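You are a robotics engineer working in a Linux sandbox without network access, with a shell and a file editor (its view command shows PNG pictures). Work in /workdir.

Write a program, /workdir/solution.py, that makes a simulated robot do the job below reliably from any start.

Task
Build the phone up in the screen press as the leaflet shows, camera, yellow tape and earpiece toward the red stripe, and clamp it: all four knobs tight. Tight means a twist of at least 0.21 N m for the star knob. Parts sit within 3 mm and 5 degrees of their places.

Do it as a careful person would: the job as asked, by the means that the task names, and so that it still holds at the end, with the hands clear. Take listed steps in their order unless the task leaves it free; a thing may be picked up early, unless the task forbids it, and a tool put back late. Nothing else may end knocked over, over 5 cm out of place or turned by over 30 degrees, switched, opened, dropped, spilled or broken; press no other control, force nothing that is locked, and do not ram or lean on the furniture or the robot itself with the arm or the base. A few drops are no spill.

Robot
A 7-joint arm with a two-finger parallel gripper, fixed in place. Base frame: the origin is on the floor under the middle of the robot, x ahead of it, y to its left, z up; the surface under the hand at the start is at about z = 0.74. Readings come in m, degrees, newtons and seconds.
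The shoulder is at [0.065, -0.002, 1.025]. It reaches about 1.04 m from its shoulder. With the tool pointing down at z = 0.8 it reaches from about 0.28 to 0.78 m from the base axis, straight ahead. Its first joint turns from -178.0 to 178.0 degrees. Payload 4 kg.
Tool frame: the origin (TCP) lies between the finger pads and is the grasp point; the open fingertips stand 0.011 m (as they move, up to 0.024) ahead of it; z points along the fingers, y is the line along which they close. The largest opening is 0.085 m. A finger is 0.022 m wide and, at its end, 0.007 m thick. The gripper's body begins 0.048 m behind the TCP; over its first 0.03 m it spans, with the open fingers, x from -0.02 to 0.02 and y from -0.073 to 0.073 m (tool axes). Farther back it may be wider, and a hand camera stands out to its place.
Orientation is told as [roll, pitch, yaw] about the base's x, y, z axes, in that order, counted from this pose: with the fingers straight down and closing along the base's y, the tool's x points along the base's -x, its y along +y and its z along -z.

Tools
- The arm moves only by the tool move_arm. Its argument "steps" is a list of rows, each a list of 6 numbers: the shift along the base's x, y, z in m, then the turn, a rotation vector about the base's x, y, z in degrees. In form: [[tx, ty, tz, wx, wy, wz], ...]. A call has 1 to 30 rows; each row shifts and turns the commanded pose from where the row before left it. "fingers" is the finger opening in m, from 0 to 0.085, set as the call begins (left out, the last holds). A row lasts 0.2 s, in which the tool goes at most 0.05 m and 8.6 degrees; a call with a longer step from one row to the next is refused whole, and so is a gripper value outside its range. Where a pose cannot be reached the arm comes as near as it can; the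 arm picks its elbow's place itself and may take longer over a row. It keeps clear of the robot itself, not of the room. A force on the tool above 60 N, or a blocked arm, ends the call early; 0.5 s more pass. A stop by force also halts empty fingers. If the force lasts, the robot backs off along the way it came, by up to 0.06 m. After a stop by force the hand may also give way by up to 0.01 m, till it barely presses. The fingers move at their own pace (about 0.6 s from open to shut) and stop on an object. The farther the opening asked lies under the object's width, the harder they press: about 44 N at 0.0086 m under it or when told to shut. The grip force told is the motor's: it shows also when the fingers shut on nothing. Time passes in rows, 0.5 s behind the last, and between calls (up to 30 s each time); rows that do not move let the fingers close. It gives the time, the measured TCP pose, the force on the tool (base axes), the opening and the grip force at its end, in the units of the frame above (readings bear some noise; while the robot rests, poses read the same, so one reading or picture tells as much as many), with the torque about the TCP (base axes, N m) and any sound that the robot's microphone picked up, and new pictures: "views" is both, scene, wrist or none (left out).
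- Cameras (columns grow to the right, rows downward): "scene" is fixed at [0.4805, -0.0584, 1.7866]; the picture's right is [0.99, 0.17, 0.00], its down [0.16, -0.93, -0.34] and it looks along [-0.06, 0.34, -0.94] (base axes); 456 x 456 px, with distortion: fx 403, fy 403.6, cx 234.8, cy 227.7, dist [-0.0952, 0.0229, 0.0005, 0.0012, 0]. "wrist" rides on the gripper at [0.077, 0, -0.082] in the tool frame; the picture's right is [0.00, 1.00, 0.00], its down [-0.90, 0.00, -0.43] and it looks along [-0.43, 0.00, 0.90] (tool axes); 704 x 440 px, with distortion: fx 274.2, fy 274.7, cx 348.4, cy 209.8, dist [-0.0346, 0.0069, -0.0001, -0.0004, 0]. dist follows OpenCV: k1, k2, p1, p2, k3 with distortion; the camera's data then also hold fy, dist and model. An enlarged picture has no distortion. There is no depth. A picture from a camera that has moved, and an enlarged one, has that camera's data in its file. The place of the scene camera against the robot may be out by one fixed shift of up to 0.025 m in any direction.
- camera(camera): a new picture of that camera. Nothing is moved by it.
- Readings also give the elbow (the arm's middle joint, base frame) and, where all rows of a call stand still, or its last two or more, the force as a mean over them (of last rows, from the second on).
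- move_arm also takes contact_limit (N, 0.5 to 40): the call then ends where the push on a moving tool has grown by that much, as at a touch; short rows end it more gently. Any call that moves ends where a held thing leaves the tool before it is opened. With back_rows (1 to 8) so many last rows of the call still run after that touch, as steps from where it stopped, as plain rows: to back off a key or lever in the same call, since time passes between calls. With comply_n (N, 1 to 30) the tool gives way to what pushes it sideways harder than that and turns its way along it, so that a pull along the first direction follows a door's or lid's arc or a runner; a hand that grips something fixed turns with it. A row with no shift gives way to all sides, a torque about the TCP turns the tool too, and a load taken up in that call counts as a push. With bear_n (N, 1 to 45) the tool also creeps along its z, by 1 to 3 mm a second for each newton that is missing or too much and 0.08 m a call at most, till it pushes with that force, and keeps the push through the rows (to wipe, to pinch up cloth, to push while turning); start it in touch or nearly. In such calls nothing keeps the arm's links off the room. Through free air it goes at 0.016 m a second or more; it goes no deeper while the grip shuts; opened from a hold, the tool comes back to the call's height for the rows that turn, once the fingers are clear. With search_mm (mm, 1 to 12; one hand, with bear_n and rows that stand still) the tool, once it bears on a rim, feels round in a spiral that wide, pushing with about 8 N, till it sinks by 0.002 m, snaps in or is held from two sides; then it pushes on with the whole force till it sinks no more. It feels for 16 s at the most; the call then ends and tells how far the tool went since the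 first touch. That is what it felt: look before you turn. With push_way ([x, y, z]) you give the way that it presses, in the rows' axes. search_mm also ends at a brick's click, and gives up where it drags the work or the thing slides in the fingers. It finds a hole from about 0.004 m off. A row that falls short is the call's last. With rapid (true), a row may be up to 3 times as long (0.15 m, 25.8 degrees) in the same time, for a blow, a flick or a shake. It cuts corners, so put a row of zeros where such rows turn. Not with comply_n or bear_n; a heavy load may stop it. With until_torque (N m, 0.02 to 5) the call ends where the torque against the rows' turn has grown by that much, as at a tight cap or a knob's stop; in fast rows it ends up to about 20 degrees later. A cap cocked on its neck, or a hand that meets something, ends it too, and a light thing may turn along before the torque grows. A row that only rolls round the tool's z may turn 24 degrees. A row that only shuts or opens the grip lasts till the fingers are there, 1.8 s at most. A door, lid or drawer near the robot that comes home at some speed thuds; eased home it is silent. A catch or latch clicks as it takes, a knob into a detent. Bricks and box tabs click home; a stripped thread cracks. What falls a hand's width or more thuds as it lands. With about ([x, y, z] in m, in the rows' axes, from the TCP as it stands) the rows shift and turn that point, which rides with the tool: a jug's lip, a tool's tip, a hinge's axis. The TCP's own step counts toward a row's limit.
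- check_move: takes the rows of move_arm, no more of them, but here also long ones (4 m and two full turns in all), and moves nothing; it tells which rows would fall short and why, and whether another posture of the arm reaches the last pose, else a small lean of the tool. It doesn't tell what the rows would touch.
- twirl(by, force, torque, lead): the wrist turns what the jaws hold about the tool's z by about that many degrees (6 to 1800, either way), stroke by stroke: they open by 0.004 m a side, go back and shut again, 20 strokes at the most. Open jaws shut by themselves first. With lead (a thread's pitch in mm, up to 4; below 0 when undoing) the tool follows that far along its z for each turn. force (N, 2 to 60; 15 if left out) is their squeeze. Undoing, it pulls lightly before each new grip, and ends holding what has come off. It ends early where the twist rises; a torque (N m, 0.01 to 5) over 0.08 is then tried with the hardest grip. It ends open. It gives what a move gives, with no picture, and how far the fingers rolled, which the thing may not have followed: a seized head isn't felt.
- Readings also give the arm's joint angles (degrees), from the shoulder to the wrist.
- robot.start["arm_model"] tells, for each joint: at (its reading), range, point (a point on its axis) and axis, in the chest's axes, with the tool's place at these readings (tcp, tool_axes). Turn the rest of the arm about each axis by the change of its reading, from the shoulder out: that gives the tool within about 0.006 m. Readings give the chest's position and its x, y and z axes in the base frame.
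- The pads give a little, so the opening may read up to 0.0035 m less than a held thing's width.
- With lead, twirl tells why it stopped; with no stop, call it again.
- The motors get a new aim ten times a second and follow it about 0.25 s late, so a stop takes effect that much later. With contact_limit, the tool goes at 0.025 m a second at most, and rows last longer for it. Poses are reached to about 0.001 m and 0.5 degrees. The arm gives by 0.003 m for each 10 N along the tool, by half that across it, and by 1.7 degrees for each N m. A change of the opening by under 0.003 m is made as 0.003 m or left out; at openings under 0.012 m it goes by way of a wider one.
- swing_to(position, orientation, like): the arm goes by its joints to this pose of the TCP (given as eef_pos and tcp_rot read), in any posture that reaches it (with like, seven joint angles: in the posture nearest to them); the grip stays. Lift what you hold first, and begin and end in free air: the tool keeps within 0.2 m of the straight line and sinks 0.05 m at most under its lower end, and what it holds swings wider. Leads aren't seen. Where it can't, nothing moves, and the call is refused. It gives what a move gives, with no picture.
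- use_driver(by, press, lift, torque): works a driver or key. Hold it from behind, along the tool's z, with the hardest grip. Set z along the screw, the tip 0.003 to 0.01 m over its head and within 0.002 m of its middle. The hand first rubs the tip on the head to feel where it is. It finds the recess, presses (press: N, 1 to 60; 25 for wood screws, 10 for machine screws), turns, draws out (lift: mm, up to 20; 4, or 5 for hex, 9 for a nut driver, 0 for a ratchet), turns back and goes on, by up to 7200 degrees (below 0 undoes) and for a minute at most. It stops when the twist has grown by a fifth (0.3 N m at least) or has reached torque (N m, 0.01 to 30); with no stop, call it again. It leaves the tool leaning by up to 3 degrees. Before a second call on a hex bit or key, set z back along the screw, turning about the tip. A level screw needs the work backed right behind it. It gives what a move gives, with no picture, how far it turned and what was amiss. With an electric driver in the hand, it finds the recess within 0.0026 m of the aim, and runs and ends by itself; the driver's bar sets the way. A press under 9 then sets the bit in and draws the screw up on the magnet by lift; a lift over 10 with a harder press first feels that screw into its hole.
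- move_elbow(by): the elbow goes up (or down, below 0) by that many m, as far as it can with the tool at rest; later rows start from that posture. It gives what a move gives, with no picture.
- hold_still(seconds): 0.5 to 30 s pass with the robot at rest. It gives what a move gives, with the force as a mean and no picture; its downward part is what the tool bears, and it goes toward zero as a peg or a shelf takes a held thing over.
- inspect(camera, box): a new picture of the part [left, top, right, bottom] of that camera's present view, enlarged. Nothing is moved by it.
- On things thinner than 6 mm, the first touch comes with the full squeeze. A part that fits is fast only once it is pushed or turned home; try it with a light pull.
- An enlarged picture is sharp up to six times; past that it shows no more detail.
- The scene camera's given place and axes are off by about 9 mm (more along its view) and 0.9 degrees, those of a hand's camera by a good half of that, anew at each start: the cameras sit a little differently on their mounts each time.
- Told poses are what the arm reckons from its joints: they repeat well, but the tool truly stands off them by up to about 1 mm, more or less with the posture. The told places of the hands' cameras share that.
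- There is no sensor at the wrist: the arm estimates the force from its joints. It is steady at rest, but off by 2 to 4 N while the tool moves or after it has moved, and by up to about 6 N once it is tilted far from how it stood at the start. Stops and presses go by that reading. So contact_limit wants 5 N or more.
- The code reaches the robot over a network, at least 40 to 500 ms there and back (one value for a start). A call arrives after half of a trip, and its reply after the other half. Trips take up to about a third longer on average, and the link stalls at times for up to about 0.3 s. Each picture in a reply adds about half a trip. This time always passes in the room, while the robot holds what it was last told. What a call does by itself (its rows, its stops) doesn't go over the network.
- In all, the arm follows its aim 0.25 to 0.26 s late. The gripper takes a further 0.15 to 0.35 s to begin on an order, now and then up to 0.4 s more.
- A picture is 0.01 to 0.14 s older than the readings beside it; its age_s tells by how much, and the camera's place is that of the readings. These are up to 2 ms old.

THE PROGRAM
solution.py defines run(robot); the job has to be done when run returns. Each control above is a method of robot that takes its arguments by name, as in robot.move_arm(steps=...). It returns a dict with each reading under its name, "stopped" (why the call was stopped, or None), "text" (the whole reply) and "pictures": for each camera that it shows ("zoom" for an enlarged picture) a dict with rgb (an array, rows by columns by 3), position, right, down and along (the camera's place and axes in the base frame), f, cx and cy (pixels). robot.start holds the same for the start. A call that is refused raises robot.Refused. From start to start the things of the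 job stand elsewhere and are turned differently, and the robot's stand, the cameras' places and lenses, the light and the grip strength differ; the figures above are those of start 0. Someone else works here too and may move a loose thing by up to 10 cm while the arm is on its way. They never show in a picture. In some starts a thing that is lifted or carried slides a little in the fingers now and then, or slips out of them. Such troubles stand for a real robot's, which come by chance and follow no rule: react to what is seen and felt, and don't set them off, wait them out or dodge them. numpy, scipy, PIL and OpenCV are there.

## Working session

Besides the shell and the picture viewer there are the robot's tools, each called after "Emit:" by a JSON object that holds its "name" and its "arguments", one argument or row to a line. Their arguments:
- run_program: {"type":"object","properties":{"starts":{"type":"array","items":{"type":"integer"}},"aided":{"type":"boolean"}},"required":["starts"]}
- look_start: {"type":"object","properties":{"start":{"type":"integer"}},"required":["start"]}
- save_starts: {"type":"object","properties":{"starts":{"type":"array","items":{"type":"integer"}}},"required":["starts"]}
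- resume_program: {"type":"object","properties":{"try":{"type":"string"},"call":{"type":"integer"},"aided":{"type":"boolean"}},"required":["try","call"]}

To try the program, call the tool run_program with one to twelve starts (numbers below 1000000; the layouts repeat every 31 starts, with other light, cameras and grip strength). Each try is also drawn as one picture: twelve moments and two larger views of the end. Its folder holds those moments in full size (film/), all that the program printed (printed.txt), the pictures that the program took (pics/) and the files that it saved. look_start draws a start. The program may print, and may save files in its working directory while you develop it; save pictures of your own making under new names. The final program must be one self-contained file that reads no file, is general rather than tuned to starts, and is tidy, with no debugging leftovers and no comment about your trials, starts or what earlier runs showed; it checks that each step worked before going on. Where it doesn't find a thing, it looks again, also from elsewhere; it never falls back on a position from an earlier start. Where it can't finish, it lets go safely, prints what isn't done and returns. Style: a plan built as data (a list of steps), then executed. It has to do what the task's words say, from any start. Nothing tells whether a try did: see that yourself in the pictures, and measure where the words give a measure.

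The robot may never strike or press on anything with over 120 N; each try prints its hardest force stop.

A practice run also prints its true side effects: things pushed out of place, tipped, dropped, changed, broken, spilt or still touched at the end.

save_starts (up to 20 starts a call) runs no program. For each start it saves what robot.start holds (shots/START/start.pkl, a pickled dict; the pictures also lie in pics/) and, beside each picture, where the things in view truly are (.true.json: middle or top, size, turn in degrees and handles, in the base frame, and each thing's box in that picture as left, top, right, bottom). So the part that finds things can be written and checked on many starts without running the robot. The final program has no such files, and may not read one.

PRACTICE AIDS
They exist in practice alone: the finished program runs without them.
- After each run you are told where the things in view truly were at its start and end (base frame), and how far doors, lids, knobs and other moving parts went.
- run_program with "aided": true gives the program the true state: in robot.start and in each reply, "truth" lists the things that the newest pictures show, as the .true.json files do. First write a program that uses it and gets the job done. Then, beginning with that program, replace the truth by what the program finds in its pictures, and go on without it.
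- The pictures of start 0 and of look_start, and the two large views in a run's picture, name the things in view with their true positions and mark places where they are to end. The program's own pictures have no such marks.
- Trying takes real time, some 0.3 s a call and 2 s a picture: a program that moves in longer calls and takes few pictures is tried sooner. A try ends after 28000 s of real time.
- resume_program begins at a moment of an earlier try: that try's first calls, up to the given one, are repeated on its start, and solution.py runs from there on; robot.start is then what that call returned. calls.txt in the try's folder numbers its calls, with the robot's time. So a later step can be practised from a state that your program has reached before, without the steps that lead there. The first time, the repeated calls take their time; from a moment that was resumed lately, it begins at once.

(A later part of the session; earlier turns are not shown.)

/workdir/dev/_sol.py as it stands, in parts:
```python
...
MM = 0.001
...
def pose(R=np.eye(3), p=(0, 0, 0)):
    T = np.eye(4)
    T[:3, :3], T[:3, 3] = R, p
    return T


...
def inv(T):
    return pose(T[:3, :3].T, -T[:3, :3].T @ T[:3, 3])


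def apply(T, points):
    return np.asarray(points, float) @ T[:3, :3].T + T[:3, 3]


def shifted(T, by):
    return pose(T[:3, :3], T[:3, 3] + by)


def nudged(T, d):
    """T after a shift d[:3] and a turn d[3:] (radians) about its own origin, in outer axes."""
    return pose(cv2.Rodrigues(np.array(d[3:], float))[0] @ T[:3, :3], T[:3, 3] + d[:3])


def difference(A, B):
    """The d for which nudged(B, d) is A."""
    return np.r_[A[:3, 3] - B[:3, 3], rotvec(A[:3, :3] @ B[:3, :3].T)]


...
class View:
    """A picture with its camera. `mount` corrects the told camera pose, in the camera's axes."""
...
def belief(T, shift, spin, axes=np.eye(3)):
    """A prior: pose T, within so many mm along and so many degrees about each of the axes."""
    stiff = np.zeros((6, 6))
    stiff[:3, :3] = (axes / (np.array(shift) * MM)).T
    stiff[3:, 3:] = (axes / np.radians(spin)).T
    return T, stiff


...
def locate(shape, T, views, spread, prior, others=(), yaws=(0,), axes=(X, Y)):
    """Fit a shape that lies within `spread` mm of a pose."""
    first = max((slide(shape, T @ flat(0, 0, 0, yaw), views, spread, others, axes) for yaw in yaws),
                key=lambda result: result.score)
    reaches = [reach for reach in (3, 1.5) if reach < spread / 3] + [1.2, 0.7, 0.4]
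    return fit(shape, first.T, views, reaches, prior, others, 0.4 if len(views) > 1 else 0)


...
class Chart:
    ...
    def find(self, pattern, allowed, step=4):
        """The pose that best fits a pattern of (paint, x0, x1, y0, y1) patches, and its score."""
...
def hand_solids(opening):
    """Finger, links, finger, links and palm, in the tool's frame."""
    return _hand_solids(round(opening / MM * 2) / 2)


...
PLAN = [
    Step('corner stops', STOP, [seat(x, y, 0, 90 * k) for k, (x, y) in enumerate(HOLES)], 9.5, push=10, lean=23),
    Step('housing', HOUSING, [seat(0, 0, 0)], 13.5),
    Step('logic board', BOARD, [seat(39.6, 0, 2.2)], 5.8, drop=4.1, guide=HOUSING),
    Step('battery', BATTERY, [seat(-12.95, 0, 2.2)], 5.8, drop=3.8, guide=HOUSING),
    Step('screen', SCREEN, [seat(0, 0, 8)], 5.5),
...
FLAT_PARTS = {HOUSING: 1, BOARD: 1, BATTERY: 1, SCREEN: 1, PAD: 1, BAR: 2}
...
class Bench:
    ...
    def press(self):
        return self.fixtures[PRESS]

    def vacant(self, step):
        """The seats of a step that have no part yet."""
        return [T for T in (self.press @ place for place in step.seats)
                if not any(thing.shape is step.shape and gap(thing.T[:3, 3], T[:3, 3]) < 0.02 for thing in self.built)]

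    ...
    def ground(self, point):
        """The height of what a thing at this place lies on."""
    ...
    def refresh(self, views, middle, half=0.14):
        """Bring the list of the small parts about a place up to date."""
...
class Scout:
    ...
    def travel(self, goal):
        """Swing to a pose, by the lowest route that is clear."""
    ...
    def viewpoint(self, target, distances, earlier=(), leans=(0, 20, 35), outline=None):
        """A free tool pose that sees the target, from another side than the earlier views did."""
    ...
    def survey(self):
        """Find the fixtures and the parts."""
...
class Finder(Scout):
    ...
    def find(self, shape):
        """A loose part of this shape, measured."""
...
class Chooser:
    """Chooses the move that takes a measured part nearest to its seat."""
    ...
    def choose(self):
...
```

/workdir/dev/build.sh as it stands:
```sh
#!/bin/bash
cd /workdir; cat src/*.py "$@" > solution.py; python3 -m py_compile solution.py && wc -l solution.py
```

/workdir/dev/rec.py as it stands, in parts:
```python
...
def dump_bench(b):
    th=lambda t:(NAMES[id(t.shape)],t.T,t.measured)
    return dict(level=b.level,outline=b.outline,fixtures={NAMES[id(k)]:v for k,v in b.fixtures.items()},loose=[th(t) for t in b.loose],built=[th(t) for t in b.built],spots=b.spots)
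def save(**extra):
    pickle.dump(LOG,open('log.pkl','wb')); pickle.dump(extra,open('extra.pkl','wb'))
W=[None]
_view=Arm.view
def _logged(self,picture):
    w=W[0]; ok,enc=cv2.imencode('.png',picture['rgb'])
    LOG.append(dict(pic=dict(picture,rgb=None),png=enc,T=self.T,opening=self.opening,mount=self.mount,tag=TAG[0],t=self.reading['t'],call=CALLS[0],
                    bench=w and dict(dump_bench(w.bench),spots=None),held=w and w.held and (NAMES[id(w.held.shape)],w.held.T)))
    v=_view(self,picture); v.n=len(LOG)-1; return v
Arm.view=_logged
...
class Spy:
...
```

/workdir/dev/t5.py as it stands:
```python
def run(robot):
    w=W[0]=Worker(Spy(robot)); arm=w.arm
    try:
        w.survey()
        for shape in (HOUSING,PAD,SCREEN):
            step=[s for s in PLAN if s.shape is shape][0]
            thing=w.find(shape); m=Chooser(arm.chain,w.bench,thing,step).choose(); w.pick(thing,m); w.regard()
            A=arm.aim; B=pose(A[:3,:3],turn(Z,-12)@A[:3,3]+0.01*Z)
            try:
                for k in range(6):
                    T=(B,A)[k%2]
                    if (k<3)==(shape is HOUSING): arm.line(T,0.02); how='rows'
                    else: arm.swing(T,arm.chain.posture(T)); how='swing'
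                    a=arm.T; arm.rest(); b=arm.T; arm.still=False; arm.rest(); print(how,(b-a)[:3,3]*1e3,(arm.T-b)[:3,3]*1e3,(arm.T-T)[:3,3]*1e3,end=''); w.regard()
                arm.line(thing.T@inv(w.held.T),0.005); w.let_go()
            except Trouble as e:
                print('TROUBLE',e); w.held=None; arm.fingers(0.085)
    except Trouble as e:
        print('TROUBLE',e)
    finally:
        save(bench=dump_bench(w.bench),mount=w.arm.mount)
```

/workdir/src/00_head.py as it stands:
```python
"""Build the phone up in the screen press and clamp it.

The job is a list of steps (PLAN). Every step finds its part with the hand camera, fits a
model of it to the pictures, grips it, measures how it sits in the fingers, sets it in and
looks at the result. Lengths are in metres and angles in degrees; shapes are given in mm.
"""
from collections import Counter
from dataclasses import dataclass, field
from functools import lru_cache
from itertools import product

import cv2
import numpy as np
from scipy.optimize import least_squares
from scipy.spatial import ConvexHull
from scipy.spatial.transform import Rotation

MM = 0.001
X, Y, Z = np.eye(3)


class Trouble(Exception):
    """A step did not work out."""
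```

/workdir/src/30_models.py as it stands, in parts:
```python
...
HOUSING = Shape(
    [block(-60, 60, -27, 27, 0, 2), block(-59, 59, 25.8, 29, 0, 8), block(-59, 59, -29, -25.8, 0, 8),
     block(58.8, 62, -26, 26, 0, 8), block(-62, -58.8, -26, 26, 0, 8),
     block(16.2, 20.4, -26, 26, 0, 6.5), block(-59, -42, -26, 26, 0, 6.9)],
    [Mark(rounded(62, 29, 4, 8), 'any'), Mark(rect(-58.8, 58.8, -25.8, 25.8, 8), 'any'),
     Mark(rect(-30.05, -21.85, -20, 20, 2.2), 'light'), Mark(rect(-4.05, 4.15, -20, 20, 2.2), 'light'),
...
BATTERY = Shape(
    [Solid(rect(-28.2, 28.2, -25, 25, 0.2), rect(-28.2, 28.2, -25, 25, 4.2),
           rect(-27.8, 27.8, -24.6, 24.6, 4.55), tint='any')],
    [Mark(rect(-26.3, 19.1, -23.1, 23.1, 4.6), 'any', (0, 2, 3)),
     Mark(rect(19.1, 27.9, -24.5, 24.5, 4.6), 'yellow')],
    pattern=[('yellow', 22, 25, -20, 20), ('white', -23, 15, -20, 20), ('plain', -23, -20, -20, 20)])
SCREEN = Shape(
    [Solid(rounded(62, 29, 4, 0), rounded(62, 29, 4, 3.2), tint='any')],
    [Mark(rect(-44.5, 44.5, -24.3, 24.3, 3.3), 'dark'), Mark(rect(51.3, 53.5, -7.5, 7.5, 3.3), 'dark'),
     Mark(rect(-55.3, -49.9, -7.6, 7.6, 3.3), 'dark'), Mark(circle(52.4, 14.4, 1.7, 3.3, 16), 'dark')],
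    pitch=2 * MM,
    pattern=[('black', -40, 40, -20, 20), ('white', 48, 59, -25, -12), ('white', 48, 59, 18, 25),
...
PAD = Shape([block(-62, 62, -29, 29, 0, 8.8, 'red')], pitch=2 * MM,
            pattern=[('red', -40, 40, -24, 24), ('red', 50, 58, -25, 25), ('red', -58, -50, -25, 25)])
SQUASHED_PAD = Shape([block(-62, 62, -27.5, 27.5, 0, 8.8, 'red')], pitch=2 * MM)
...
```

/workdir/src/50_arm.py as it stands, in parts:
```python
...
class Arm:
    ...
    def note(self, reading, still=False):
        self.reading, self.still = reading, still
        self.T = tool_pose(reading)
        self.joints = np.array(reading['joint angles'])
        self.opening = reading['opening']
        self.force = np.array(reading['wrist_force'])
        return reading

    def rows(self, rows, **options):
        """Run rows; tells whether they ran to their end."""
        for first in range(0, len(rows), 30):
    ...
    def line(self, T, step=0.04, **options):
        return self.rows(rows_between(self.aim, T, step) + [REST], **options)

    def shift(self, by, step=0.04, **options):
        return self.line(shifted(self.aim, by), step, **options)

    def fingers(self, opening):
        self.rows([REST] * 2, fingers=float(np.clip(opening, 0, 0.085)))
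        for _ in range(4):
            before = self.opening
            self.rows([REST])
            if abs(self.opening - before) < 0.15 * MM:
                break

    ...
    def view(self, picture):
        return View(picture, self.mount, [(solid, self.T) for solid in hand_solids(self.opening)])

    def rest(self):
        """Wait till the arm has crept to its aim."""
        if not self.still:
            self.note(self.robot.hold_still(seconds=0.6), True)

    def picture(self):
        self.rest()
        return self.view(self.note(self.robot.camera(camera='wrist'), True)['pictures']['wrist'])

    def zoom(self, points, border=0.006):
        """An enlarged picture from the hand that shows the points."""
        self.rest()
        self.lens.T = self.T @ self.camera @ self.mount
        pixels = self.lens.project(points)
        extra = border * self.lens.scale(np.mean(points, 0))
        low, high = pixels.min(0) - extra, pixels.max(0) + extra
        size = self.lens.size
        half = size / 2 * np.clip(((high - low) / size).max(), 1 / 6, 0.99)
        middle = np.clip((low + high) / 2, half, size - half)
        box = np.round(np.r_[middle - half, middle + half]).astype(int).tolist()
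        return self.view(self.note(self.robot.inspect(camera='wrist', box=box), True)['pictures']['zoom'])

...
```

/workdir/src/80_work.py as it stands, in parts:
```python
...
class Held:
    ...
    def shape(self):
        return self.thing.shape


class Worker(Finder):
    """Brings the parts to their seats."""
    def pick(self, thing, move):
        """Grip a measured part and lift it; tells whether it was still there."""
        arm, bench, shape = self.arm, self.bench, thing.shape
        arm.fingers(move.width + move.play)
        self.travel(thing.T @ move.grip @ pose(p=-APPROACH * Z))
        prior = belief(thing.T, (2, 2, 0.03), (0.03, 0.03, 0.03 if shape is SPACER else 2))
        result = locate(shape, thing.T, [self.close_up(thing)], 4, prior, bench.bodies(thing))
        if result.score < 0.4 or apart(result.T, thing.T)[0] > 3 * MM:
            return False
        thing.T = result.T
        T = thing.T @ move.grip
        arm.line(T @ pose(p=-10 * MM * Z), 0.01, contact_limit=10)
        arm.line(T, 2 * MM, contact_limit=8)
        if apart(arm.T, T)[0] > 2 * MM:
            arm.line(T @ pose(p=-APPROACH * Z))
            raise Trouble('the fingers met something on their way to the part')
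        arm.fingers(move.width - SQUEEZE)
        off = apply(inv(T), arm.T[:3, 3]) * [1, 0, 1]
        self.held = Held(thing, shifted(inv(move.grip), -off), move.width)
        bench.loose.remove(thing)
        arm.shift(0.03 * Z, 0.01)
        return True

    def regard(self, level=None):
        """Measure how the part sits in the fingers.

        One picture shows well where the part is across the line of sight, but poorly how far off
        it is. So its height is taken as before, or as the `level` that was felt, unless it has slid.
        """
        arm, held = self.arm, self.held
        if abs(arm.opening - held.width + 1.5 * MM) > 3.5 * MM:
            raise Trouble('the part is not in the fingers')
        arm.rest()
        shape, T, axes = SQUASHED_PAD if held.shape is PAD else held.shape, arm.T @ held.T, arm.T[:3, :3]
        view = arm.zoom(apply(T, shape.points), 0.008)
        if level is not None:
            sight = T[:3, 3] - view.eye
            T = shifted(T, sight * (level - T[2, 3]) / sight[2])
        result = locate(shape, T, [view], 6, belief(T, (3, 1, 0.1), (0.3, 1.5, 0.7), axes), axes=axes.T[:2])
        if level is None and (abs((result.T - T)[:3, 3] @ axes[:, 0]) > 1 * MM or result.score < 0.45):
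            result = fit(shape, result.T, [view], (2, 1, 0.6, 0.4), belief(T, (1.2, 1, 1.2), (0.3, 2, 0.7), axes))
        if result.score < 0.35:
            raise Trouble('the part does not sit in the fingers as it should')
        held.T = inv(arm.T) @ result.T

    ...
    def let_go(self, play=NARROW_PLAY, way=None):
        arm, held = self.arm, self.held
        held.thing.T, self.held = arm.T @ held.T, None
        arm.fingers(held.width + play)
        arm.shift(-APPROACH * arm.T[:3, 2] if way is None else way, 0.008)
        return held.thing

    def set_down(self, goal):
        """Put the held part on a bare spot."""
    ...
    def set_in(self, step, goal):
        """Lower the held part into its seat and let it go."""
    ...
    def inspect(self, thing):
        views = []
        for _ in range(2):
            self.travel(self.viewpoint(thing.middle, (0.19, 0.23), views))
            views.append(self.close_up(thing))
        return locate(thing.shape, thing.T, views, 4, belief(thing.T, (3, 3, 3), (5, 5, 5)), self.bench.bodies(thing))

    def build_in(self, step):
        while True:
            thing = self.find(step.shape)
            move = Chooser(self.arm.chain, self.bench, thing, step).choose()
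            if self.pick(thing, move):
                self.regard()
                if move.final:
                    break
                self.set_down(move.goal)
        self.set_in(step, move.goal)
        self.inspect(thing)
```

```bash
cd /workdir
python3 - <<'E'
p='/workdir/src/50_arm.py'; s=open(p).read()
s=s.replace("self.note(self.robot.camera(camera='wrist'), True)","self.robot.camera(camera='wrist')").replace("self.note(self.robot.inspect(camera='wrist', box=box), True)","self.robot.inspect(camera='wrist', box=box)")
s=s.replace('''        return View(picture, self.mount, [(solid, self.T) for solid in hand_solids(self.opening)])
''','''        view = View(picture, self.mount)
        self.T = view.told @ inv(self.camera)
        view.hand = [(solid, self.T) for solid in hand_solids(self.opening)]
        return view
''')
open(p,'w').write(s)
p='/workdir/dev/rec.py'; s=open(p).read()
s=s.replace("w=W[0]; ok,enc","v=_view(self,picture); w=W[0]; ok,enc").replace("    v=_view(self,picture); v.n","    v.n")
open(p,'w').write(s)
E
dev/build.sh dev/rec.py dev/t5.py
```

```text
1950 solution.py
```

Emit:
{"name": "run_program", "arguments": {
  "starts": [1]
}}

```text
start 1: the program ran to its end; ended at 309 s after 183 calls; force stops 0; side effects: none; picture: runs/020_start1/film.png
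truly, at the start (base frame, m): gold phone housing middle [0.144, 0.496, 0.76], turned -41.0 degrees; blue logic board middle [0.053, 0.615, 0.758], turned -41.0 degrees; flat phone battery middle [0.125, 0.698, 0.758], turned -41.0 degrees; new phone screen middle [0.203, 0.564, 0.758], turned -41.0 degrees; orange pressure pad middle [0.262, 0.632, 0.76], turned -41.0 degrees; blue corner stop middle [0.433, 0.447, 0.751], turned 15.0 degrees; blue corner stop middle [0.475, 0.027, 0.751], turned -149.0 degrees; blue corner stop middle [0.375, 0.135, 0.746], turned -69.0 degrees; blue corner stop middle [0.628, -0.029, 0.748], turned -41.0 degrees; clamp bar middle [0.518, 0.295, 0.761], turned -45.0 degrees; clamp bar middle [0.557, 0.256, 0.761], turned -45.0 degrees; yellow spacer middle [0.528, 0.161, 0.753], turned 116.0 degrees; yellow spacer middle [0.662, 0.09, 0.753], turned 14.0 degrees; yellow spacer middle [0.668, 0.217, 0.753], turned -93.0 degrees; yellow spacer middle [0.61, 0.17, 0.753], turned 63.0 degrees; star knob middle [0.339, 0.262, 0.75], turned -76.0 degrees
truly, at the end (base frame, m): gold phone housing middle [0.144, 0.496, 0.76], turned -41.0 degrees; blue logic board middle [0.053, 0.615, 0.758], turned -41.0 degrees; new phone screen middle [0.203, 0.564, 0.758], turned -41.0 degrees; orange pressure pad middle [0.262, 0.632, 0.76], turned -41.0 degrees; blue corner stop middle [0.433, 0.447, 0.751], turned 15.0 degrees; blue corner stop middle [0.475, 0.027, 0.751], turned -149.0 degrees; blue corner stop middle [0.375, 0.135, 0.746], turned -69.0 degrees; blue corner stop middle [0.628, -0.029, 0.748], turned -41.0 degrees; clamp bar middle [0.518, 0.295, 0.761], turned -45.0 degrees; clamp bar middle [0.557, 0.256, 0.761], turned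 -45.0 degrees; yellow spacer middle [0.528, 0.161, 0.753], turned 116.0 degrees; yellow spacer middle [0.662, 0.09, 0.753], turned 14.0 degrees; yellow spacer middle [0.668, 0.217, 0.753], turned -93.0 degrees; yellow spacer middle [0.61, 0.17, 0.753], turned 63.0 degrees; star knob middle [0.339, 0.262, 0.75], turned -76.0 degrees; star knob middle [0.678, 0.016, 0.75], turned -113.0 degrees
-0.14  0.01] op 58.1
swing [ 0.3 -0.3  0.1] [0. 0. 0.] [0.25 0.2  0.19] regard #77 p22 0.82 [ 0.09 -0.07 -0.21 -0.05  0.2  -0.01] op 58.1
swing [-0.5  0.4 -0.2] [0.  0.  0.1] [ 0.33 -0.26  0.39] regard #81 p23 0.82 [-0.05  0.03  0.1  -0.05 -0.1  -0.01] op 58.1
swing [ 0.4 -0.1  0.2] [ 0.   0.  -0.1] [-0.25  0.4  -0.01] regard #85 p24 0.74 [-0.05  0.02  0.17 -0.03 -0.08  0.05] op 58.1
 let_go #86 [-228.   -89.    -2.2] yaw 3.8 tilt 0.2 F [-1.   1.8  1.9]
 examine_flat #96 p27 PAD True [262.1 632.3 755.1] yaw -41.5 tilt 0.0 0.79
 choose #96 p27 w58+12 0>0 seat
 pick #106 p28 True 0.66 op 56.2 grip 24
 regard #108 p29 0.85 [-0.54  0.67  0.2  -0.01  0.45  0.04] op 56.2
swing [-0.3 -0.2 -0.6] [0.  0.  0.1] [ 0.08  0.15 -0.1 ] regard #112 p30 0.70 [ 0.04 -0.22  0.42 -0.02 -0.27 -0.22] op 56.2
swing [ 0.   0.  -0.3] [0. 0. 0.] [-0.09 -0.14  0.1 ] regard #116 p31 0.71 [-0.1   0.1   0.11 -0.02 -0.28 -0.03] op 56.2
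swing [-0.2  0.3  0.1] [ 0.   0.  -0.1] [ 0.28 -0.05 -0.1 ] regard #120 p32 0.69 [ 0.03 -0.17  0.23 -0.02 -0.03 -0.09] op 56.2
rows [ 0.  -0.1  0.4] [ 0.   0.  -0.1] [ 0.51 -0.44 -0.2 ] regard #124 p33 0.69 [-0.06 -0.03  0.22 -0.02 -0.39  0.04] op 56.2
rows [-0.1  0.1 -0.1] [0. 0. 0.] [-0.42 -0.15 -0.8 ] regard #128 p34 0.64 [ 0.02 -0.15  0.24 -0.03 -0.03 -0.09] op 56.2
rows [ 0.2  0.  -0.1] [0.  0.  0.1] [ 0.11 -0.54 -1.2 ] regard #132 p35 0.65 [-0.06 -0.07  0.02 -0.   -0.2   0.19] op 56.2
 let_go #133 [-241.5   90.7   -3. ] yaw 4.1 tilt 0.3 F [0.  1.3 2. ]
 examine_flat #143 p38 SCREEN True [203.  564.3 755.1] yaw -41.4 tilt 0.0 0.95
 choose #143 p38 w58+12 0>0 seat
 pick #153 p39 True 0.93 op 58.1 grip 25
 regard #155 p40 0.95 [-0.56  0.59  0.23 -0.1   0.06  0.1 ] op 58.1
swing [-0.4  0.4 -0.1] [0. 0. 0.] [-0.17 -0.26 -0.21] regard #159 p41 0.93 [-0.17  0.05  0.23 -0.05  0.08 -0.01] op 58.1
swing [ 0.2 -0.1  0.5] [ 0.  -0.1  0. ] [ 0.16 -0.01 -0.31] regard #163 p42 0.91 [ 0.04 -0.04  0.09 -0.07 -0.23 -0.03] op 58.1
swing [-0.3  0.1 -0.2] [0.  0.1 0. ] [0.23 0.04 0.19] regard #167 p43 0.89 [-0.09  0.01  0.18 -0.03 -0.02 -0.03] op 58.1
rows [ 0.2 -0.2  0.1] [0. 0. 0.] [ 0.06  0.19 -0.01] regard #171 p44 0.97 [ 0.18 -0.04 -0.31 -0.07  0.06  0.06] op 58.1
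rows [-0.3  0.1 -0.1] [0. 0. 0.] [-0.37 -0.36 -0.01] regard #175 p45 0.96 [-0.13  0.03  0.15 -0.07  0.01 -0.01] op 58.1
rows [0.2 0.  0.1] [0. 0. 0.] [ 0.16 -0.31 -0.11] regard #179 p46 0.85 [-0.01 -0.    0.16 -0.06 -0.23  0.05] op 58.1
 let_go #180 [-234.7    1.6   -2.2] yaw 3.7 tilt 0.1 F [1.6 1.4 0.3]
```

```bash
cd /workdir
python3 - <<'E'
p='/workdir/src/00_head.py'; s=open(p).read()
s=s.replace('''    """A step did not work out."""
''','''    """A step did not work out."""


class Slip(Trouble):
    """The part has left the fingers."""
''')
open(p,'w').write(s)
p='/workdir/src/50_arm.py'; s=open(p).read()
s=s.replace('''        self.force = np.array(reading['wrist_force'])
''','''        self.force = np.array(reading['wrist_force'])
        if 'left the tool' in str(reading.get('stopped')):
            self.aim = self.T
            raise Slip('the part slipped out of the fingers')
''')
open(p,'w').write(s)
p='/workdir/src/80_work.py'; s=open(p).read()
s=s.replace("raise Trouble('the part is not in the fingers')","raise Slip('the part is not in the fingers')")
old=s[s.index("    def build_in("):]
new='''    def advance(self, step):
        """Take one part of a step to its seat, or to where it can be gripped better."""
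        thing = self.find(step.shape)
        move = Chooser(self.arm.chain, self.bench, thing, step).choose()
        if self.pick(thing, move):
            if move.final:
                self.set_in(step, move.goal)
                self.inspect(thing)
            else:
                self.set_down(move.goal)

    def recover(self):
        """Get the hand free after trouble, and look where the part has got to."""
        arm, bench = self.arm, self.bench
        thing = self.let_go(way=0.05 * Z)
        place = apply(thing.T, thing.shape.middle)
        if thing.shape in FLAT_PARTS:
            thing.T = shifted(thing.T, Z * (bench.ground(place) - thing.T[2, 3]))
            bench.loose.append(thing)
        else:
            self.travel(self.viewpoint(np.r_[place[:2], bench.level], (0.28, 0.24)))
            bench.refresh([arm.picture()], place, 0.22)

    def do(self, step):
        troubles = 0
        while self.bench.vacant(step):
            try:
                self.advance(step)
            except Trouble as trouble:
                print(f'{step.name}: {trouble}')
                troubles += 1
                if troubles > 3:
                    raise
                if self.held:
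                    self.recover()


'''
s=s.replace(old,new)
s=s.replace('''        bench.loose.remove(thing)
        arm.shift(0.03 * Z, 0.01)
''','''        bench.loose.remove(thing)
        self.regard()
        arm.shift(0.03 * Z, 0.01)
''')
open(p,'w').write(s)
E
cat > dev/t4.py <<'E'
def run(robot):
    w=W[0]=Worker(Spy(robot))
    try:
        w.survey()
        for step in PLAN:
            print('==',step.name); w.do(step)
    except Trouble as e:
        print('TROUBLE',e)
    finally:
        print('t',w.arm.reading['t'])
        save(bench=dump_bench(w.bench),mount=w.arm.mount)
        print('\n'*3000)
E
dev/build.sh dev/rec.py dev/t4.py
```

```text
1973 solution.py
```

Emit:
{"name": "run_program", "arguments": {
  "starts": [1]
}}

```text
start 1: the program ran to its end; ended at 1219 s after 629 calls; force stops 0; side effects: none; picture: runs/021_start1/film.png
truly, at the start (base frame, m): gold phone housing middle [0.144, 0.496, 0.76], turned -41.0 degrees; blue logic board middle [0.053, 0.615, 0.758], turned -41.0 degrees; flat phone battery middle [0.125, 0.698, 0.758], turned -41.0 degrees; new phone screen middle [0.203, 0.564, 0.758], turned -41.0 degrees; orange pressure pad middle [0.262, 0.632, 0.76], turned -41.0 degrees; blue corner stop middle [0.433, 0.447, 0.751], turned 15.0 degrees; blue corner stop middle [0.475, 0.027, 0.751], turned -149.0 degrees; blue corner stop middle [0.375, 0.135, 0.746], turned -69.0 degrees; blue corner stop middle [0.628, -0.029, 0.748], turned -41.0 degrees; clamp bar middle [0.518, 0.295, 0.761], turned -45.0 degrees; clamp bar middle [0.557, 0.256, 0.761], turned -45.0 degrees; yellow spacer middle [0.528, 0.161, 0.753], turned 116.0 degrees; yellow spacer middle [0.662, 0.09, 0.753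], turned 14.0 degrees; yellow spacer middle [0.668, 0.217, 0.753], turned -93.0 degrees; yellow spacer middle [0.61, 0.17, 0.753], turned 63.0 degrees; star knob middle [0.339, 0.262, 0.75], turned -76.0 degrees
truly, at the end (base frame, m): gold phone housing middle [0.277, 0.482, 0.77], turned -48.0 degrees; blue logic board middle [0.053, 0.615, 0.758], turned -41.0 degrees; flat phone battery middle [0.125, 0.698, 0.758], turned -41.0 degrees; new phone screen middle [0.203, 0.564, 0.758], turned -41.0 degrees; orange pressure pad middle [0.262, 0.632, 0.76], turned -41.0 degrees; blue corner stop middle [0.431, 0.373, 0.76], turned -45.0 degrees; blue corner stop middle [0.391, 0.333, 0.76], turned -135.0 degrees; blue corner stop middle [0.305, 0.419, 0.76], turned 135.0 degrees; blue corner stop middle [0.345, 0.459, 0.76], turned 45.0 degrees; clamp bar middle [0.518, 0.295, 0.761], turned -45.0 degrees; clamp bar middle [0.557, 0.256, 0.761], turned -45.0 degrees; yellow spacer middle [0.528, 0.161, 0.753], turned 116.0 degrees; yellow spacer middle [0.662, 0.09, 0.753], turned 14.0 degrees; yellow spacer middle [0.668, 0.217, 0.753], turned -93.0 degrees; yellow spacer middle [0.61, 0.17, 0.753], turned 63.0 degrees; star knob middle [0.339, 0.262, 0.75], turned -76.0 degrees
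```

```bash
cd /workdir; grep -v '^$' runs/021_start1/printed.txt | cut -c1-150 | grep -v -e sight -e let_go | head -90
```

```text
 calibrate #42 p13 [367.4 396.3 757.8] yaw -45.2 tilt 0.0
== corner stops
 examine_small #49 p16 STOP True [435.9 453.3 749.3] yaw -164.9 tilt 0.0
 choose #49 p16 w21+12 5>5 seat
 regard #60 p18 0.82 [ 0.17  0.25  0.39 -0.11  0.1   0.06] op 20.7
 pick #61 p18 True 0.82 op 20.7 grip 21
 regard #67 p20 0.82 [-0.   -0.07  0.02 -0.   -0.26 -0.09] op 20.7
 lower #82 p20 short 0.4 lag [ 0.2  -0.3   3.36] F [-1.4 -3.1  6.4]
 inspect #91 p22 0.92 [ 0.21 -0.32 -0.02] [-0.3  0.3 -0.4]
 examine_small #98 p25 STOP True [634.8 -28.3 748.5] yaw 138.5 tilt 35.4
 choose #98 p25 w21+12 30>5 seat
 regard #109 p27 0.66 [ 0.1   1.02 -0.    0.05 -0.26  0.09] op 20.7
 pick #110 p27 True 0.66 op 20.7 grip 20
 regard #116 p29 0.73 [-0.18 -0.48  0.01  0.    0.08  0.  ] op 20.7
 lower #128 p29 short 7.2 lag [ 0.   -0.5   3.99] F [ 0.  -2.5  4.4]
 regard #130 p30 0.57 [ 6.71 -0.37 -6.4  -0.03  0.39 -0.05] op 20.7
 lower #138 p30 short 14.9 lag [-1.47  2.51  5.68] F [-2.1  1.7  8.4]
 regard #139 p31 0.67 [-6.25  0.34  5.98 -0.06  0.28 -0.13] op 20.7
 lower #154 p31 short 0.6 lag [0.2  0.1  3.62] F [-0.9 -0.8  5.6]
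 inspect #163 p33 0.79 [-0.31 -0.5   0.35] [ 0.1  0.9 -0.9]
 examine_small #170 p36 STOP True [380.4 134.  748.7] yaw 111.0 tilt 42.7
 choose #170 p36 w30+6 2>2 down [580.7  94.1 757.2] yaw 43.4 tilt 46.1
 regard #181 p38 0.71 [ 0.79  0.6   0.07 -0.05 -0.09 -0.01] op 29.6
 pick #182 p38 True 0.71 op 29.6 grip 25
 regard #186 p39 0.72 [-0.21  0.05  0.15 -0.06 -0.06  0.02] op 29.6
 examine_small #198 p42 STOP True [581.3  94.3 756.7] yaw 44.5 tilt 42.7
 choose #198 p42 w30+12 23>20 seat
 regard #209 p44 0.70 [ 0.66  0.53  0.3  -0.05 -0.32 -0.03] op 29.6
 pick #210 p44 True 0.70 op 29.6 grip 24
 regard #215 p46 0.73 [-0.11 -0.03 -0.02  0.02 -0.22 -0.11] op 29.6
 lower #230 p46 short 0.4 lag [ 0.2  -0.1   3.39] F [-0.2  0.   7.9]
 inspect #239 p48 0.66 [-0.41  0.16  0.18] [-0.9  2.7 -0.1]
 examine_small #246 p51 STOP True [472.7  21.  749.3] yaw 31.2 tilt 0.0
 choose #246 p51 w21+12 0>0 seat
 regard #257 p53 0.54 [-0.3   0.69  0.11 -0.   -0.02 -0.02] op 20.7
 pick #258 p53 True 0.54 op 20.7 grip 24
 regard #263 p55 0.50 [ 0.01  0.13 -0.1  -0.01 -0.06 -0.09] op 20.7
 lower #278 p55 short 0.3 lag [0.3  0.1  3.28] F [ 0.7 -1.3  7.6]
 inspect #287 p57 0.79 [ 0.11  0.24 -0.02] [-0.4  0.5 -0.4]
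== housing
 examine_flat #294 p60 HOUSING True [143.9 496.4 755.8] yaw -41.2 tilt 0.0 0.92
 choose #294 p60 w58+12 0>0 seat
 regard #305 p62 0.92 [-0.29  0.54  0.09 -0.06  0.19  0.02] op 58.1
 pick #306 p62 True 0.92 op 58.1 grip 24
   #307 swing_to {} -> the held thing left the tool; the commanded pose is now the measured one [283.7 476.4 811.2] F [1.2, 1.7, 1.0] M [-0.32, 0.13, 
housing: the part slipped out of the fingers
 examine_flat #323 p67 HOUSING False [278.3 478.7 755.8] yaw -48.0 tilt 0.0 0.38
 examine_flat #357 p79 HOUSING False [274.8 476.7 755.8] yaw -49.0 tilt 0.0 0.26
 examine_flat #391 p91 HOUSING False [275.2 477.2 755.8] yaw -49.0 tilt 0.0 0.25
 examine_flat #425 p103 HOUSING False [275.4 477.3 755.8] yaw -49.0 tilt 0.0 0.35
 examine_flat #459 p115 HOUSING False [272.1 475.9 755.8] yaw -48.0 tilt 0.0 0.28
 examine_flat #493 p127 HOUSING False [275.2 477.2 755.8] yaw -49.0 tilt 0.0 0.25
 examine_flat #527 p139 HOUSING False [272.1 475.9 755.8] yaw -48.0 tilt 0.0 0.25
 examine_flat #561 p151 HOUSING False [272.8 476.7 755.8] yaw -49.0 tilt 0.0 0.31
 examine_flat #595 p163 HOUSING False [275.2 477.2 755.8] yaw -49.0 tilt 0.0 0.28
 examine_flat #629 p175 HOUSING False [273.5 475.5 755.8] yaw -49.0 tilt 0.0 0.31
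t 1218.8
```

```bash
cd /workdir; cat > dev/t5.py <<'E'
def run(robot):
    w=W[0]=Worker(Spy(robot)); arm=w.arm
    def free():
        arm.rest(); h=w.held; sh=SQUASHED_PAD if h.shape is PAD else h.shape; T=arm.T@h.T; ax=arm.T[:3,:3]
        v=arm.zoom(apply(T,sh.points),0.015)
        r=max((locate(sh,nudged(T,np.r_[0,0,-dz*MM,ax[:,1]*np.radians(a)]),[v],9,belief(T,(9,2,9),(2,15,2),ax),axes=ax.T[:2]) for dz in (0,4) for a in (-10,-5,0,5,10)),key=lambda r:r.score)
        H=inv(arm.T)@r.T; d=difference(H,h.T); return '%.2f %s %s op %.1f'%(r.score,d[:3]*1e3,np.degrees(d[3:]),arm.opening*1e3),H
    try:
        w.survey()
        for shape,deep in ((HOUSING,8),(SCREEN,6),(PAD,8),(BATTERY,7),(HOUSING,8),(SCREEN,6)):
            step=[s for s in PLAN if s.shape is shape][0]
            thing=w.find(shape); m=Chooser(arm.chain,w.bench,thing,step).choose(); m.grip=m.grip@pose(p=deep*MM*Z); T0=thing.T; w.pick(thing,m)
            A=arm.aim; B=shifted(w.bench.press@inv(w.held.T),0.07*Z)
            try:
                w.travel(B); print('  there',free()[0])
                w.travel(A); s,w.held.T=free(); print('  back ',s)
                arm.line(shifted(T0,MM*Z)@inv(w.held.T),0.005); w.let_go(); w.bench.loose.append(thing)
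            except Trouble as e:
                print('TROUBLE',e); w.held=None; arm.shift(0.05*Z); arm.fingers(0.085)
    except Trouble as e:
        print('TROUBLE',e)
    finally:
        save(bench=dump_bench(w.bench),mount=w.arm.mount); print('\n'*3000)
E
dev/build.sh dev/rec.py dev/t5.py
```

```text
1984 solution.py
```

Emit:
{"name": "run_program", "arguments": {
  "starts": [1,13,2]
}}

```text
start 1: the program ran to its end; ended at 425 s after 226 calls; force stops 0; side effects: none; picture: runs/022_start1/film.png
truly, at the start (base frame, m): gold phone housing middle [0.144, 0.496, 0.76], turned -41.0 degrees; blue logic board middle [0.053, 0.615, 0.758], turned -41.0 degrees; flat phone battery middle [0.125, 0.698, 0.758], turned -41.0 degrees; new phone screen middle [0.203, 0.564, 0.758], turned -41.0 degrees; orange pressure pad middle [0.262, 0.632, 0.76], turned -41.0 degrees; blue corner stop middle [0.433, 0.447, 0.751], turned 15.0 degrees; blue corner stop middle [0.475, 0.027, 0.751], turned -149.0 degrees; blue corner stop middle [0.375, 0.135, 0.746], turned -69.0 degrees; blue corner stop middle [0.628, -0.029, 0.748], turned -41.0 degrees; clamp bar middle [0.518, 0.295, 0.761], turned -45.0 degrees; clamp bar middle [0.557, 0.256, 0.761], turned -45.0 degrees; yellow spacer middle [0.528, 0.161, 0.753], turned 116.0 degrees; yellow spacer middle [0.662, 0.09, 0.753], turned 14.0 degrees; yellow spacer middle [0.668, 0.217, 0.753], turned -93.0 degrees; yellow spacer middle [0.61, 0.17, 0.753], turned 63.0 degrees; star knob middle [0.339, 0.262, 0.75], turned -76.0 degrees
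truly, at the end (base frame, m): gold phone housing middle [0.143, 0.495, 0.76], turned -41.0 degrees; blue logic board middle [0.053, 0.615, 0.758], turned -41.0 degrees; new phone screen middle [0.202, 0.564, 0.758], turned -41.0 degrees; orange pressure pad middle [0.262, 0.633, 0.76], turned -41.0 degrees; blue corner stop middle [0.433, 0.447, 0.751], turned 15.0 degrees; blue corner stop middle [0.475, 0.027, 0.751], turned -149.0 degrees; blue corner stop middle [0.375, 0.135, 0.746], turned -69.0 degrees; blue corner stop middle [0.628, -0.029, 0.748], turned -41.0 degrees; clamp bar middle [0.518, 0.295, 0.761], turned -45.0 degrees; clamp bar middle [0.557, 0.256, 0.761], turned -45.0 degrees; yellow spacer middle [0.528, 0.161, 0.753], turned 116.0 degrees; yellow spacer middle [0.662, 0.09, 0.753], turned 14.0 degrees; yellow spacer middle [0.668, 0.217, 0.753], turned -93.0 degrees; yellow spacer middle [0.61, 0.17, 0.753], turned 63.0 degrees; star knob middle [0.339, 0.262, 0.75], turned -76.0 degrees; star knob middle [0.678, 0.016, 0.75], turned -113.0 degrees

start 13: the program ran to its end; ended at 441 s after 234 calls; force stops 0; side effects: none; picture: runs/022_start13/film.png
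truly, at the start (base frame, m): gold phone housing middle [0.253, 0.294, 0.76], turned -44.0 degrees; blue logic board middle [0.169, 0.418, 0.758], turned -44.0 degrees; flat phone battery middle [0.245, 0.497, 0.758], turned -44.0 degrees; new phone screen middle [0.316, 0.359, 0.758], turned -44.0 degrees; orange pressure pad middle [0.378, 0.423, 0.76], turned -44.0 degrees; blue corner stop middle [0.32, 0.111, 0.751], turned 6.0 degrees; blue corner stop middle [0.807, 0.027, 0.759], turned 161.0 degrees; blue corner stop middle [0.476, 0.041, 0.751], turned -43.0 degrees; blue corner stop middle [0.586, -0.134, 0.746], turned -163.0 degrees; clamp bar middle [0.624, 0.119, 0.761], turned -45.0 degrees; clamp bar middle [0.663, 0.079, 0.761], turned -45.0 degrees; yellow spacer middle [0.615, -0.052, 0.753], turned 50.0 degrees; yellow spacer middle [0.677, -0.012, 0.753], turned 140.0 degrees; yellow spacer middle [0.452, 0.07, 0.745], turned 128.0 degrees; yellow spacer middle [0.469, -0.005, 0.749], turned -78.0 degrees; star knob middle [0.525, 0.332, 0.75], turned 121.0 degrees
truly, at the end (base frame, m): gold phone housing middle [0.253, 0.294, 0.76], turned -44.0 degrees; blue logic board middle [0.168, 0.418, 0.758], turned -44.0 degrees; flat phone battery middle [0.245, 0.498, 0.758], turned -44.0 degrees; new phone screen middle [0.314, 0.359, 0.758], turned -44.0 degrees; orange pressure pad middle [0.378, 0.423, 0.76], turned -44.0 degrees; blue corner stop middle [0.32, 0.111, 0.751], turned 6.0 degrees; blue corner stop middle [0.807, 0.027, 0.759], turned 161.0 degrees; blue corner stop middle [0.476, 0.041, 0.751], turned -43.0 degrees; blue corner stop middle [0.586, -0.134, 0.746], turned -163.0 degrees; clamp bar middle [0.624, 0.119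, 0.761], turned -45.0 degrees; clamp bar middle [0.663, 0.079, 0.761], turned -45.0 degrees; yellow spacer middle [0.615, -0.052, 0.753], turned 50.0 degrees; yellow spacer middle [0.677, -0.012, 0.753], turned 140.0 degrees; yellow spacer middle [0.452, 0.07, 0.745], turned 128.0 degrees; yellow spacer middle [0.469, -0.005, 0.749], turned -78.0 degrees; star knob middle [0.525, 0.332, 0.75], turned 121.0 degrees

start 2: the program ran to its end; ended at 457 s after 226 calls; force stops 0; side effects: none; picture: runs/022_start2/film.png
truly, at the start (base frame, m): gold phone housing middle [0.126, 0.516, 0.76], turned -41.0 degrees; blue logic board middle [0.035, 0.635, 0.758], turned -41.0 degrees; flat phone battery middle [0.107, 0.718, 0.758], turned -41.0 degrees; new phone screen middle [0.185, 0.584, 0.758], turned -41.0 degrees; orange pressure pad middle [0.244, 0.652, 0.76], turned -41.0 degrees; blue corner stop middle [0.511, 0.185, 0.759], turned -137.0 degrees; blue corner stop middle [0.554, 0.268, 0.759], turned 165.0 degrees; blue corner stop middle [0.61, 0.015, 0.751], turned 121.0 degrees; blue corner stop middle [0.497, 0.018, 0.751], turned 120.0 degrees; clamp bar middle [0.482, 0.331, 0.761], turned -45.0 degrees; clamp bar middle [0.522, 0.291, 0.761], turned -45.0 degrees; yellow spacer middle [0.333, 0.282, 0.745], turned -69.0 degrees; yellow spacer middle [0.71, 0.291, 0.745], turned -123.0 degrees; yellow spacer middle [0.734, 0.101, 0.745], turned 125.0 degrees; yellow spacer middle [0.603, 0.215, 0.753], turned -135.0 degrees; star knob middle [0.192, 0.357, 0.75], turned -93.0 degrees
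truly, at the end (base frame, m): gold phone housing middle [0.125, 0.515, 0.76], turned -41.0 degrees; blue logic board middle [0.035, 0.635, 0.758], turned -41.0 degrees; flat phone battery middle [0.106, 0.718, 0.758], turned -41.0 degrees; new phone screen middle [0.184, 0.584, 0.758], turned -41.0 degrees; orange pressure pad middle [0.245, 0.653, 0.76], turned -41.0 degrees; blue corner stop middle [0.511, 0.185, 0.759], turned -137.0 degrees; blue corner stop middle [0.554, 0.268, 0.759], turned 165.0 degrees; blue corner stop middle [0.61, 0.015, 0.751], turned 121.0 degrees; blue corner stop middle [0.497, 0.018, 0.751], turned 120.0 degrees; clamp bar middle [0.482, 0.331, 0.761], turned -45.0 degrees; clamp bar middle [0.522, 0.291, 0.761], turned -45.0 degrees; yellow spacer middle [0.333, 0.282, 0.745], turned -69.0 degrees; yellow spacer middle [0.71, 0.291, 0.745], turned -123.0 degrees; yellow spacer middle [0.734, 0.101, 0.745], turned 125.0 degrees; yellow spacer middle [0.603, 0.215, 0.753], turned -135.0 degrees; star knob middle [0.192, 0.357, 0.75], turned -93.0 degrees
```

```bash
cd /workdir; for f in runs/022*; do echo $f; grep -v '^$' $f/printed.txt | cut -c1-150 | grep -v -e sight -e let_go -e regard -e choose -e pick| cut -c1-170; done
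```

```text
runs/022_start1
 calibrate #42 p13 [367.4 396.3 757.6] yaw -45.5 tilt 0.0
 examine_flat #49 p16 HOUSING True [143.9 496.4 755.6] yaw -41.6 tilt 0.0 0.94
  there 0.85 [ 0.01 -0.06  2.13] [-0.03 -1.75  0.24] op 58.1
  back  0.78 [-0.01 -0.07  2.12] [-0.14 -1.75  0.16] op 58.1
 examine_flat #80 p23 SCREEN True [202.9 564.1 755.6] yaw -41.5 tilt 0.0 0.91
  there 0.90 [-0.24  0.01  0.08] [0.01 0.13 0.07] op 58.1
  back  0.93 [ 0.    0.01 -0.2 ] [-0.16  0.06  0.07] op 58.1
 examine_flat #111 p30 PAD True [262.  632.1 755.6] yaw 138.5 tilt 0.0 0.93
  there 0.91 [-0.27 -0.02  3.83] [ 0.37 -0.15  0.59] op 56.2
  back  0.97 [-0.27 -0.11  3.82] [ 0.16 -0.24  0.59] op 56.2
 examine_flat #142 p37 BATTERY True [124.8 698.9 755.6] yaw -41.5 tilt 0.0 0.82
  there 0.82 [ 0.02 -0.02  0.1 ] [-0.53 -0.29  0.15] op 50.3
  back  0.82 [ 0.01 -0.01  0.08] [-0.51 -0.27  0.08] op 50.3
 examine_flat #171 p44 HOUSING True [143.5 496.  755.6] yaw -41.6 tilt 0.0 0.92
  there 0.89 [ 0.09 -0.07 -0.16] [0.04 0.14 0.03] op 58.1
  back  0.84 [ 5.   -0.07  2.98] [ 0.21 -0.8   0.5 ] op 58.1
 examine_flat #202 p51 SCREEN True [202.3 563.8 755.6] yaw -41.6 tilt 0.0 0.91
  there 0.90 [-0.28  0.01  0.04] [-0.12  0.25  0.05] op 58.1
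  back  0.94 [-0.1   0.04 -0.2 ] [-0.03  0.19  0.08] op 58.1
runs/022_start13
 calibrate #48 p15 [473.3 219.3 758. ] yaw -44.7 tilt 0.0
 examine_flat #55 p18 HOUSING True [252.7 294.5 756. ] yaw -43.8 tilt 0.0 0.93
  there 0.91 [ 0.13 -0.08 -0.5 ] [-0.13 -0.2   0.07] op 58.1
  back  0.92 [ 0.07 -0.09 -0.38] [-0.1  -0.14  0.05] op 58.1
 examine_flat #86 p25 SCREEN True [315.1 358.8 756. ] yaw -43.8 tilt 0.0 0.96
  there 0.99 [ 0.24 -0.05  2.84] [ 0.8  -0.15 -0.01] op 58.1
  back  1.00 [ 0.24 -0.05  2.79] [ 0.69 -0.08 -0.  ] op 58.1
 examine_flat #117 p32 PAD True [377.7 423.3 756. ] yaw 136.2 tilt 0.0 0.78
  there 0.97 [-0.1  -0.15 -0.64] [ 0.44 -0.69  0.09] op 55.6
  back  0.99 [-0.07 -0.19 -0.34] [-0.06 -0.34  0.08] op 55.6
 examine_flat #148 p39 BATTERY True [244.1 497.3 756. ] yaw -43.8 tilt 0.0 0.84
  there 0.87 [ 0.16 -0.04 -0.21] [ 0.01  0.21 -0.03] op 50.4
  back  0.88 [ 0.16 -0.05 -0.24] [-0.03  0.17 -0.08] op 50.4
 examine_flat #179 p46 HOUSING True [252.4 294.5 756. ] yaw -43.7 tilt 0.0 0.99
  there 0.91 [ 0.11 -0.05 -0.47] [ 0.18 -0.13  0.04] op 58.1
  back  0.91 [ 0.06 -0.07 -0.4 ] [ 0.17 -0.13  0.01] op 58.1
 examine_flat #210 p53 SCREEN True [314.2 359.3 756. ] yaw -43.7 tilt 0.0 0.97
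  there 1.00 [ 0.09 -0.01 -0.11] [ 0.22 -0.04 -0.  ] op 58.1
  back  1.00 [ 0.08 -0.01 -0.15] [0.13 0.09 0.01] op 58.1
runs/022_start2
 calibrate #42 p13 [332.  430.3 757.6] yaw -44.8 tilt 0.0
 examine_flat #49 p16 HOUSING True [126.1 515.3 755.6] yaw -40.9 tilt 0.0 0.74
  there 0.85 [ 0.26  0.01 -0.39] [-0.   -0.01 -0.08] op 58.0
  back  0.86 [ 0.27  0.   -0.49] [-0.28  0.01 -0.17] op 58.0
 examine_flat #80 p23 SCREEN True [185.2 583.1 755.6] yaw -40.9 tilt 0.0 0.67
  there 0.76 [-0.12 -0.07  0.22] [-0.12 -0.1   0.07] op 58.0
  back  0.77 [-0.12 -0.02 -0.1 ] [-0.25  0.15  0.03] op 58.0
 examine_flat #111 p30 PAD True [244.2 650.7 755.6] yaw 139.1 tilt 0.0 0.64
  there 0.81 [-0.33  0.03  0.49] [0.5  0.08 0.03] op 55.6
  back  0.97 [-0.   -0.09  0.69] [-0.09  0.41  0.02] op 55.6
 examine_flat #142 p37 BATTERY True [107.3 717.4 755.6] yaw -40.8 tilt 0.0 0.80
  there 0.71 [-0.13 -0.15  0.32] [ 0.12 -0.76 -0.05] op 50.4
  back  0.86 [-0.31 -0.11  0.45] [-0.26 -0.43 -0.11] op 50.4
 examine_flat #171 p44 HOUSING True [125.8 515.  755.6] yaw -40.9 tilt 0.0 0.82
  there 0.84 [ 0.13  0.06 -0.1 ] [-0.23  0.02 -0.08] op 58.0
  back  0.82 [ 0.05 -0.18 -0.46] [ 0.12 -0.35  0.17] op 58.0
 examine_flat #202 p51 SCREEN True [184.8 583.5 755.6] yaw -40.8 tilt 0.0 0.72
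  there 0.75 [-0.1  -0.1   0.18] [-0.12 -0.05  0.06] op 58.0
  back  0.73 [-0.11 -0.   -0.11] [0.13 0.01 0.02] op 58.0
```

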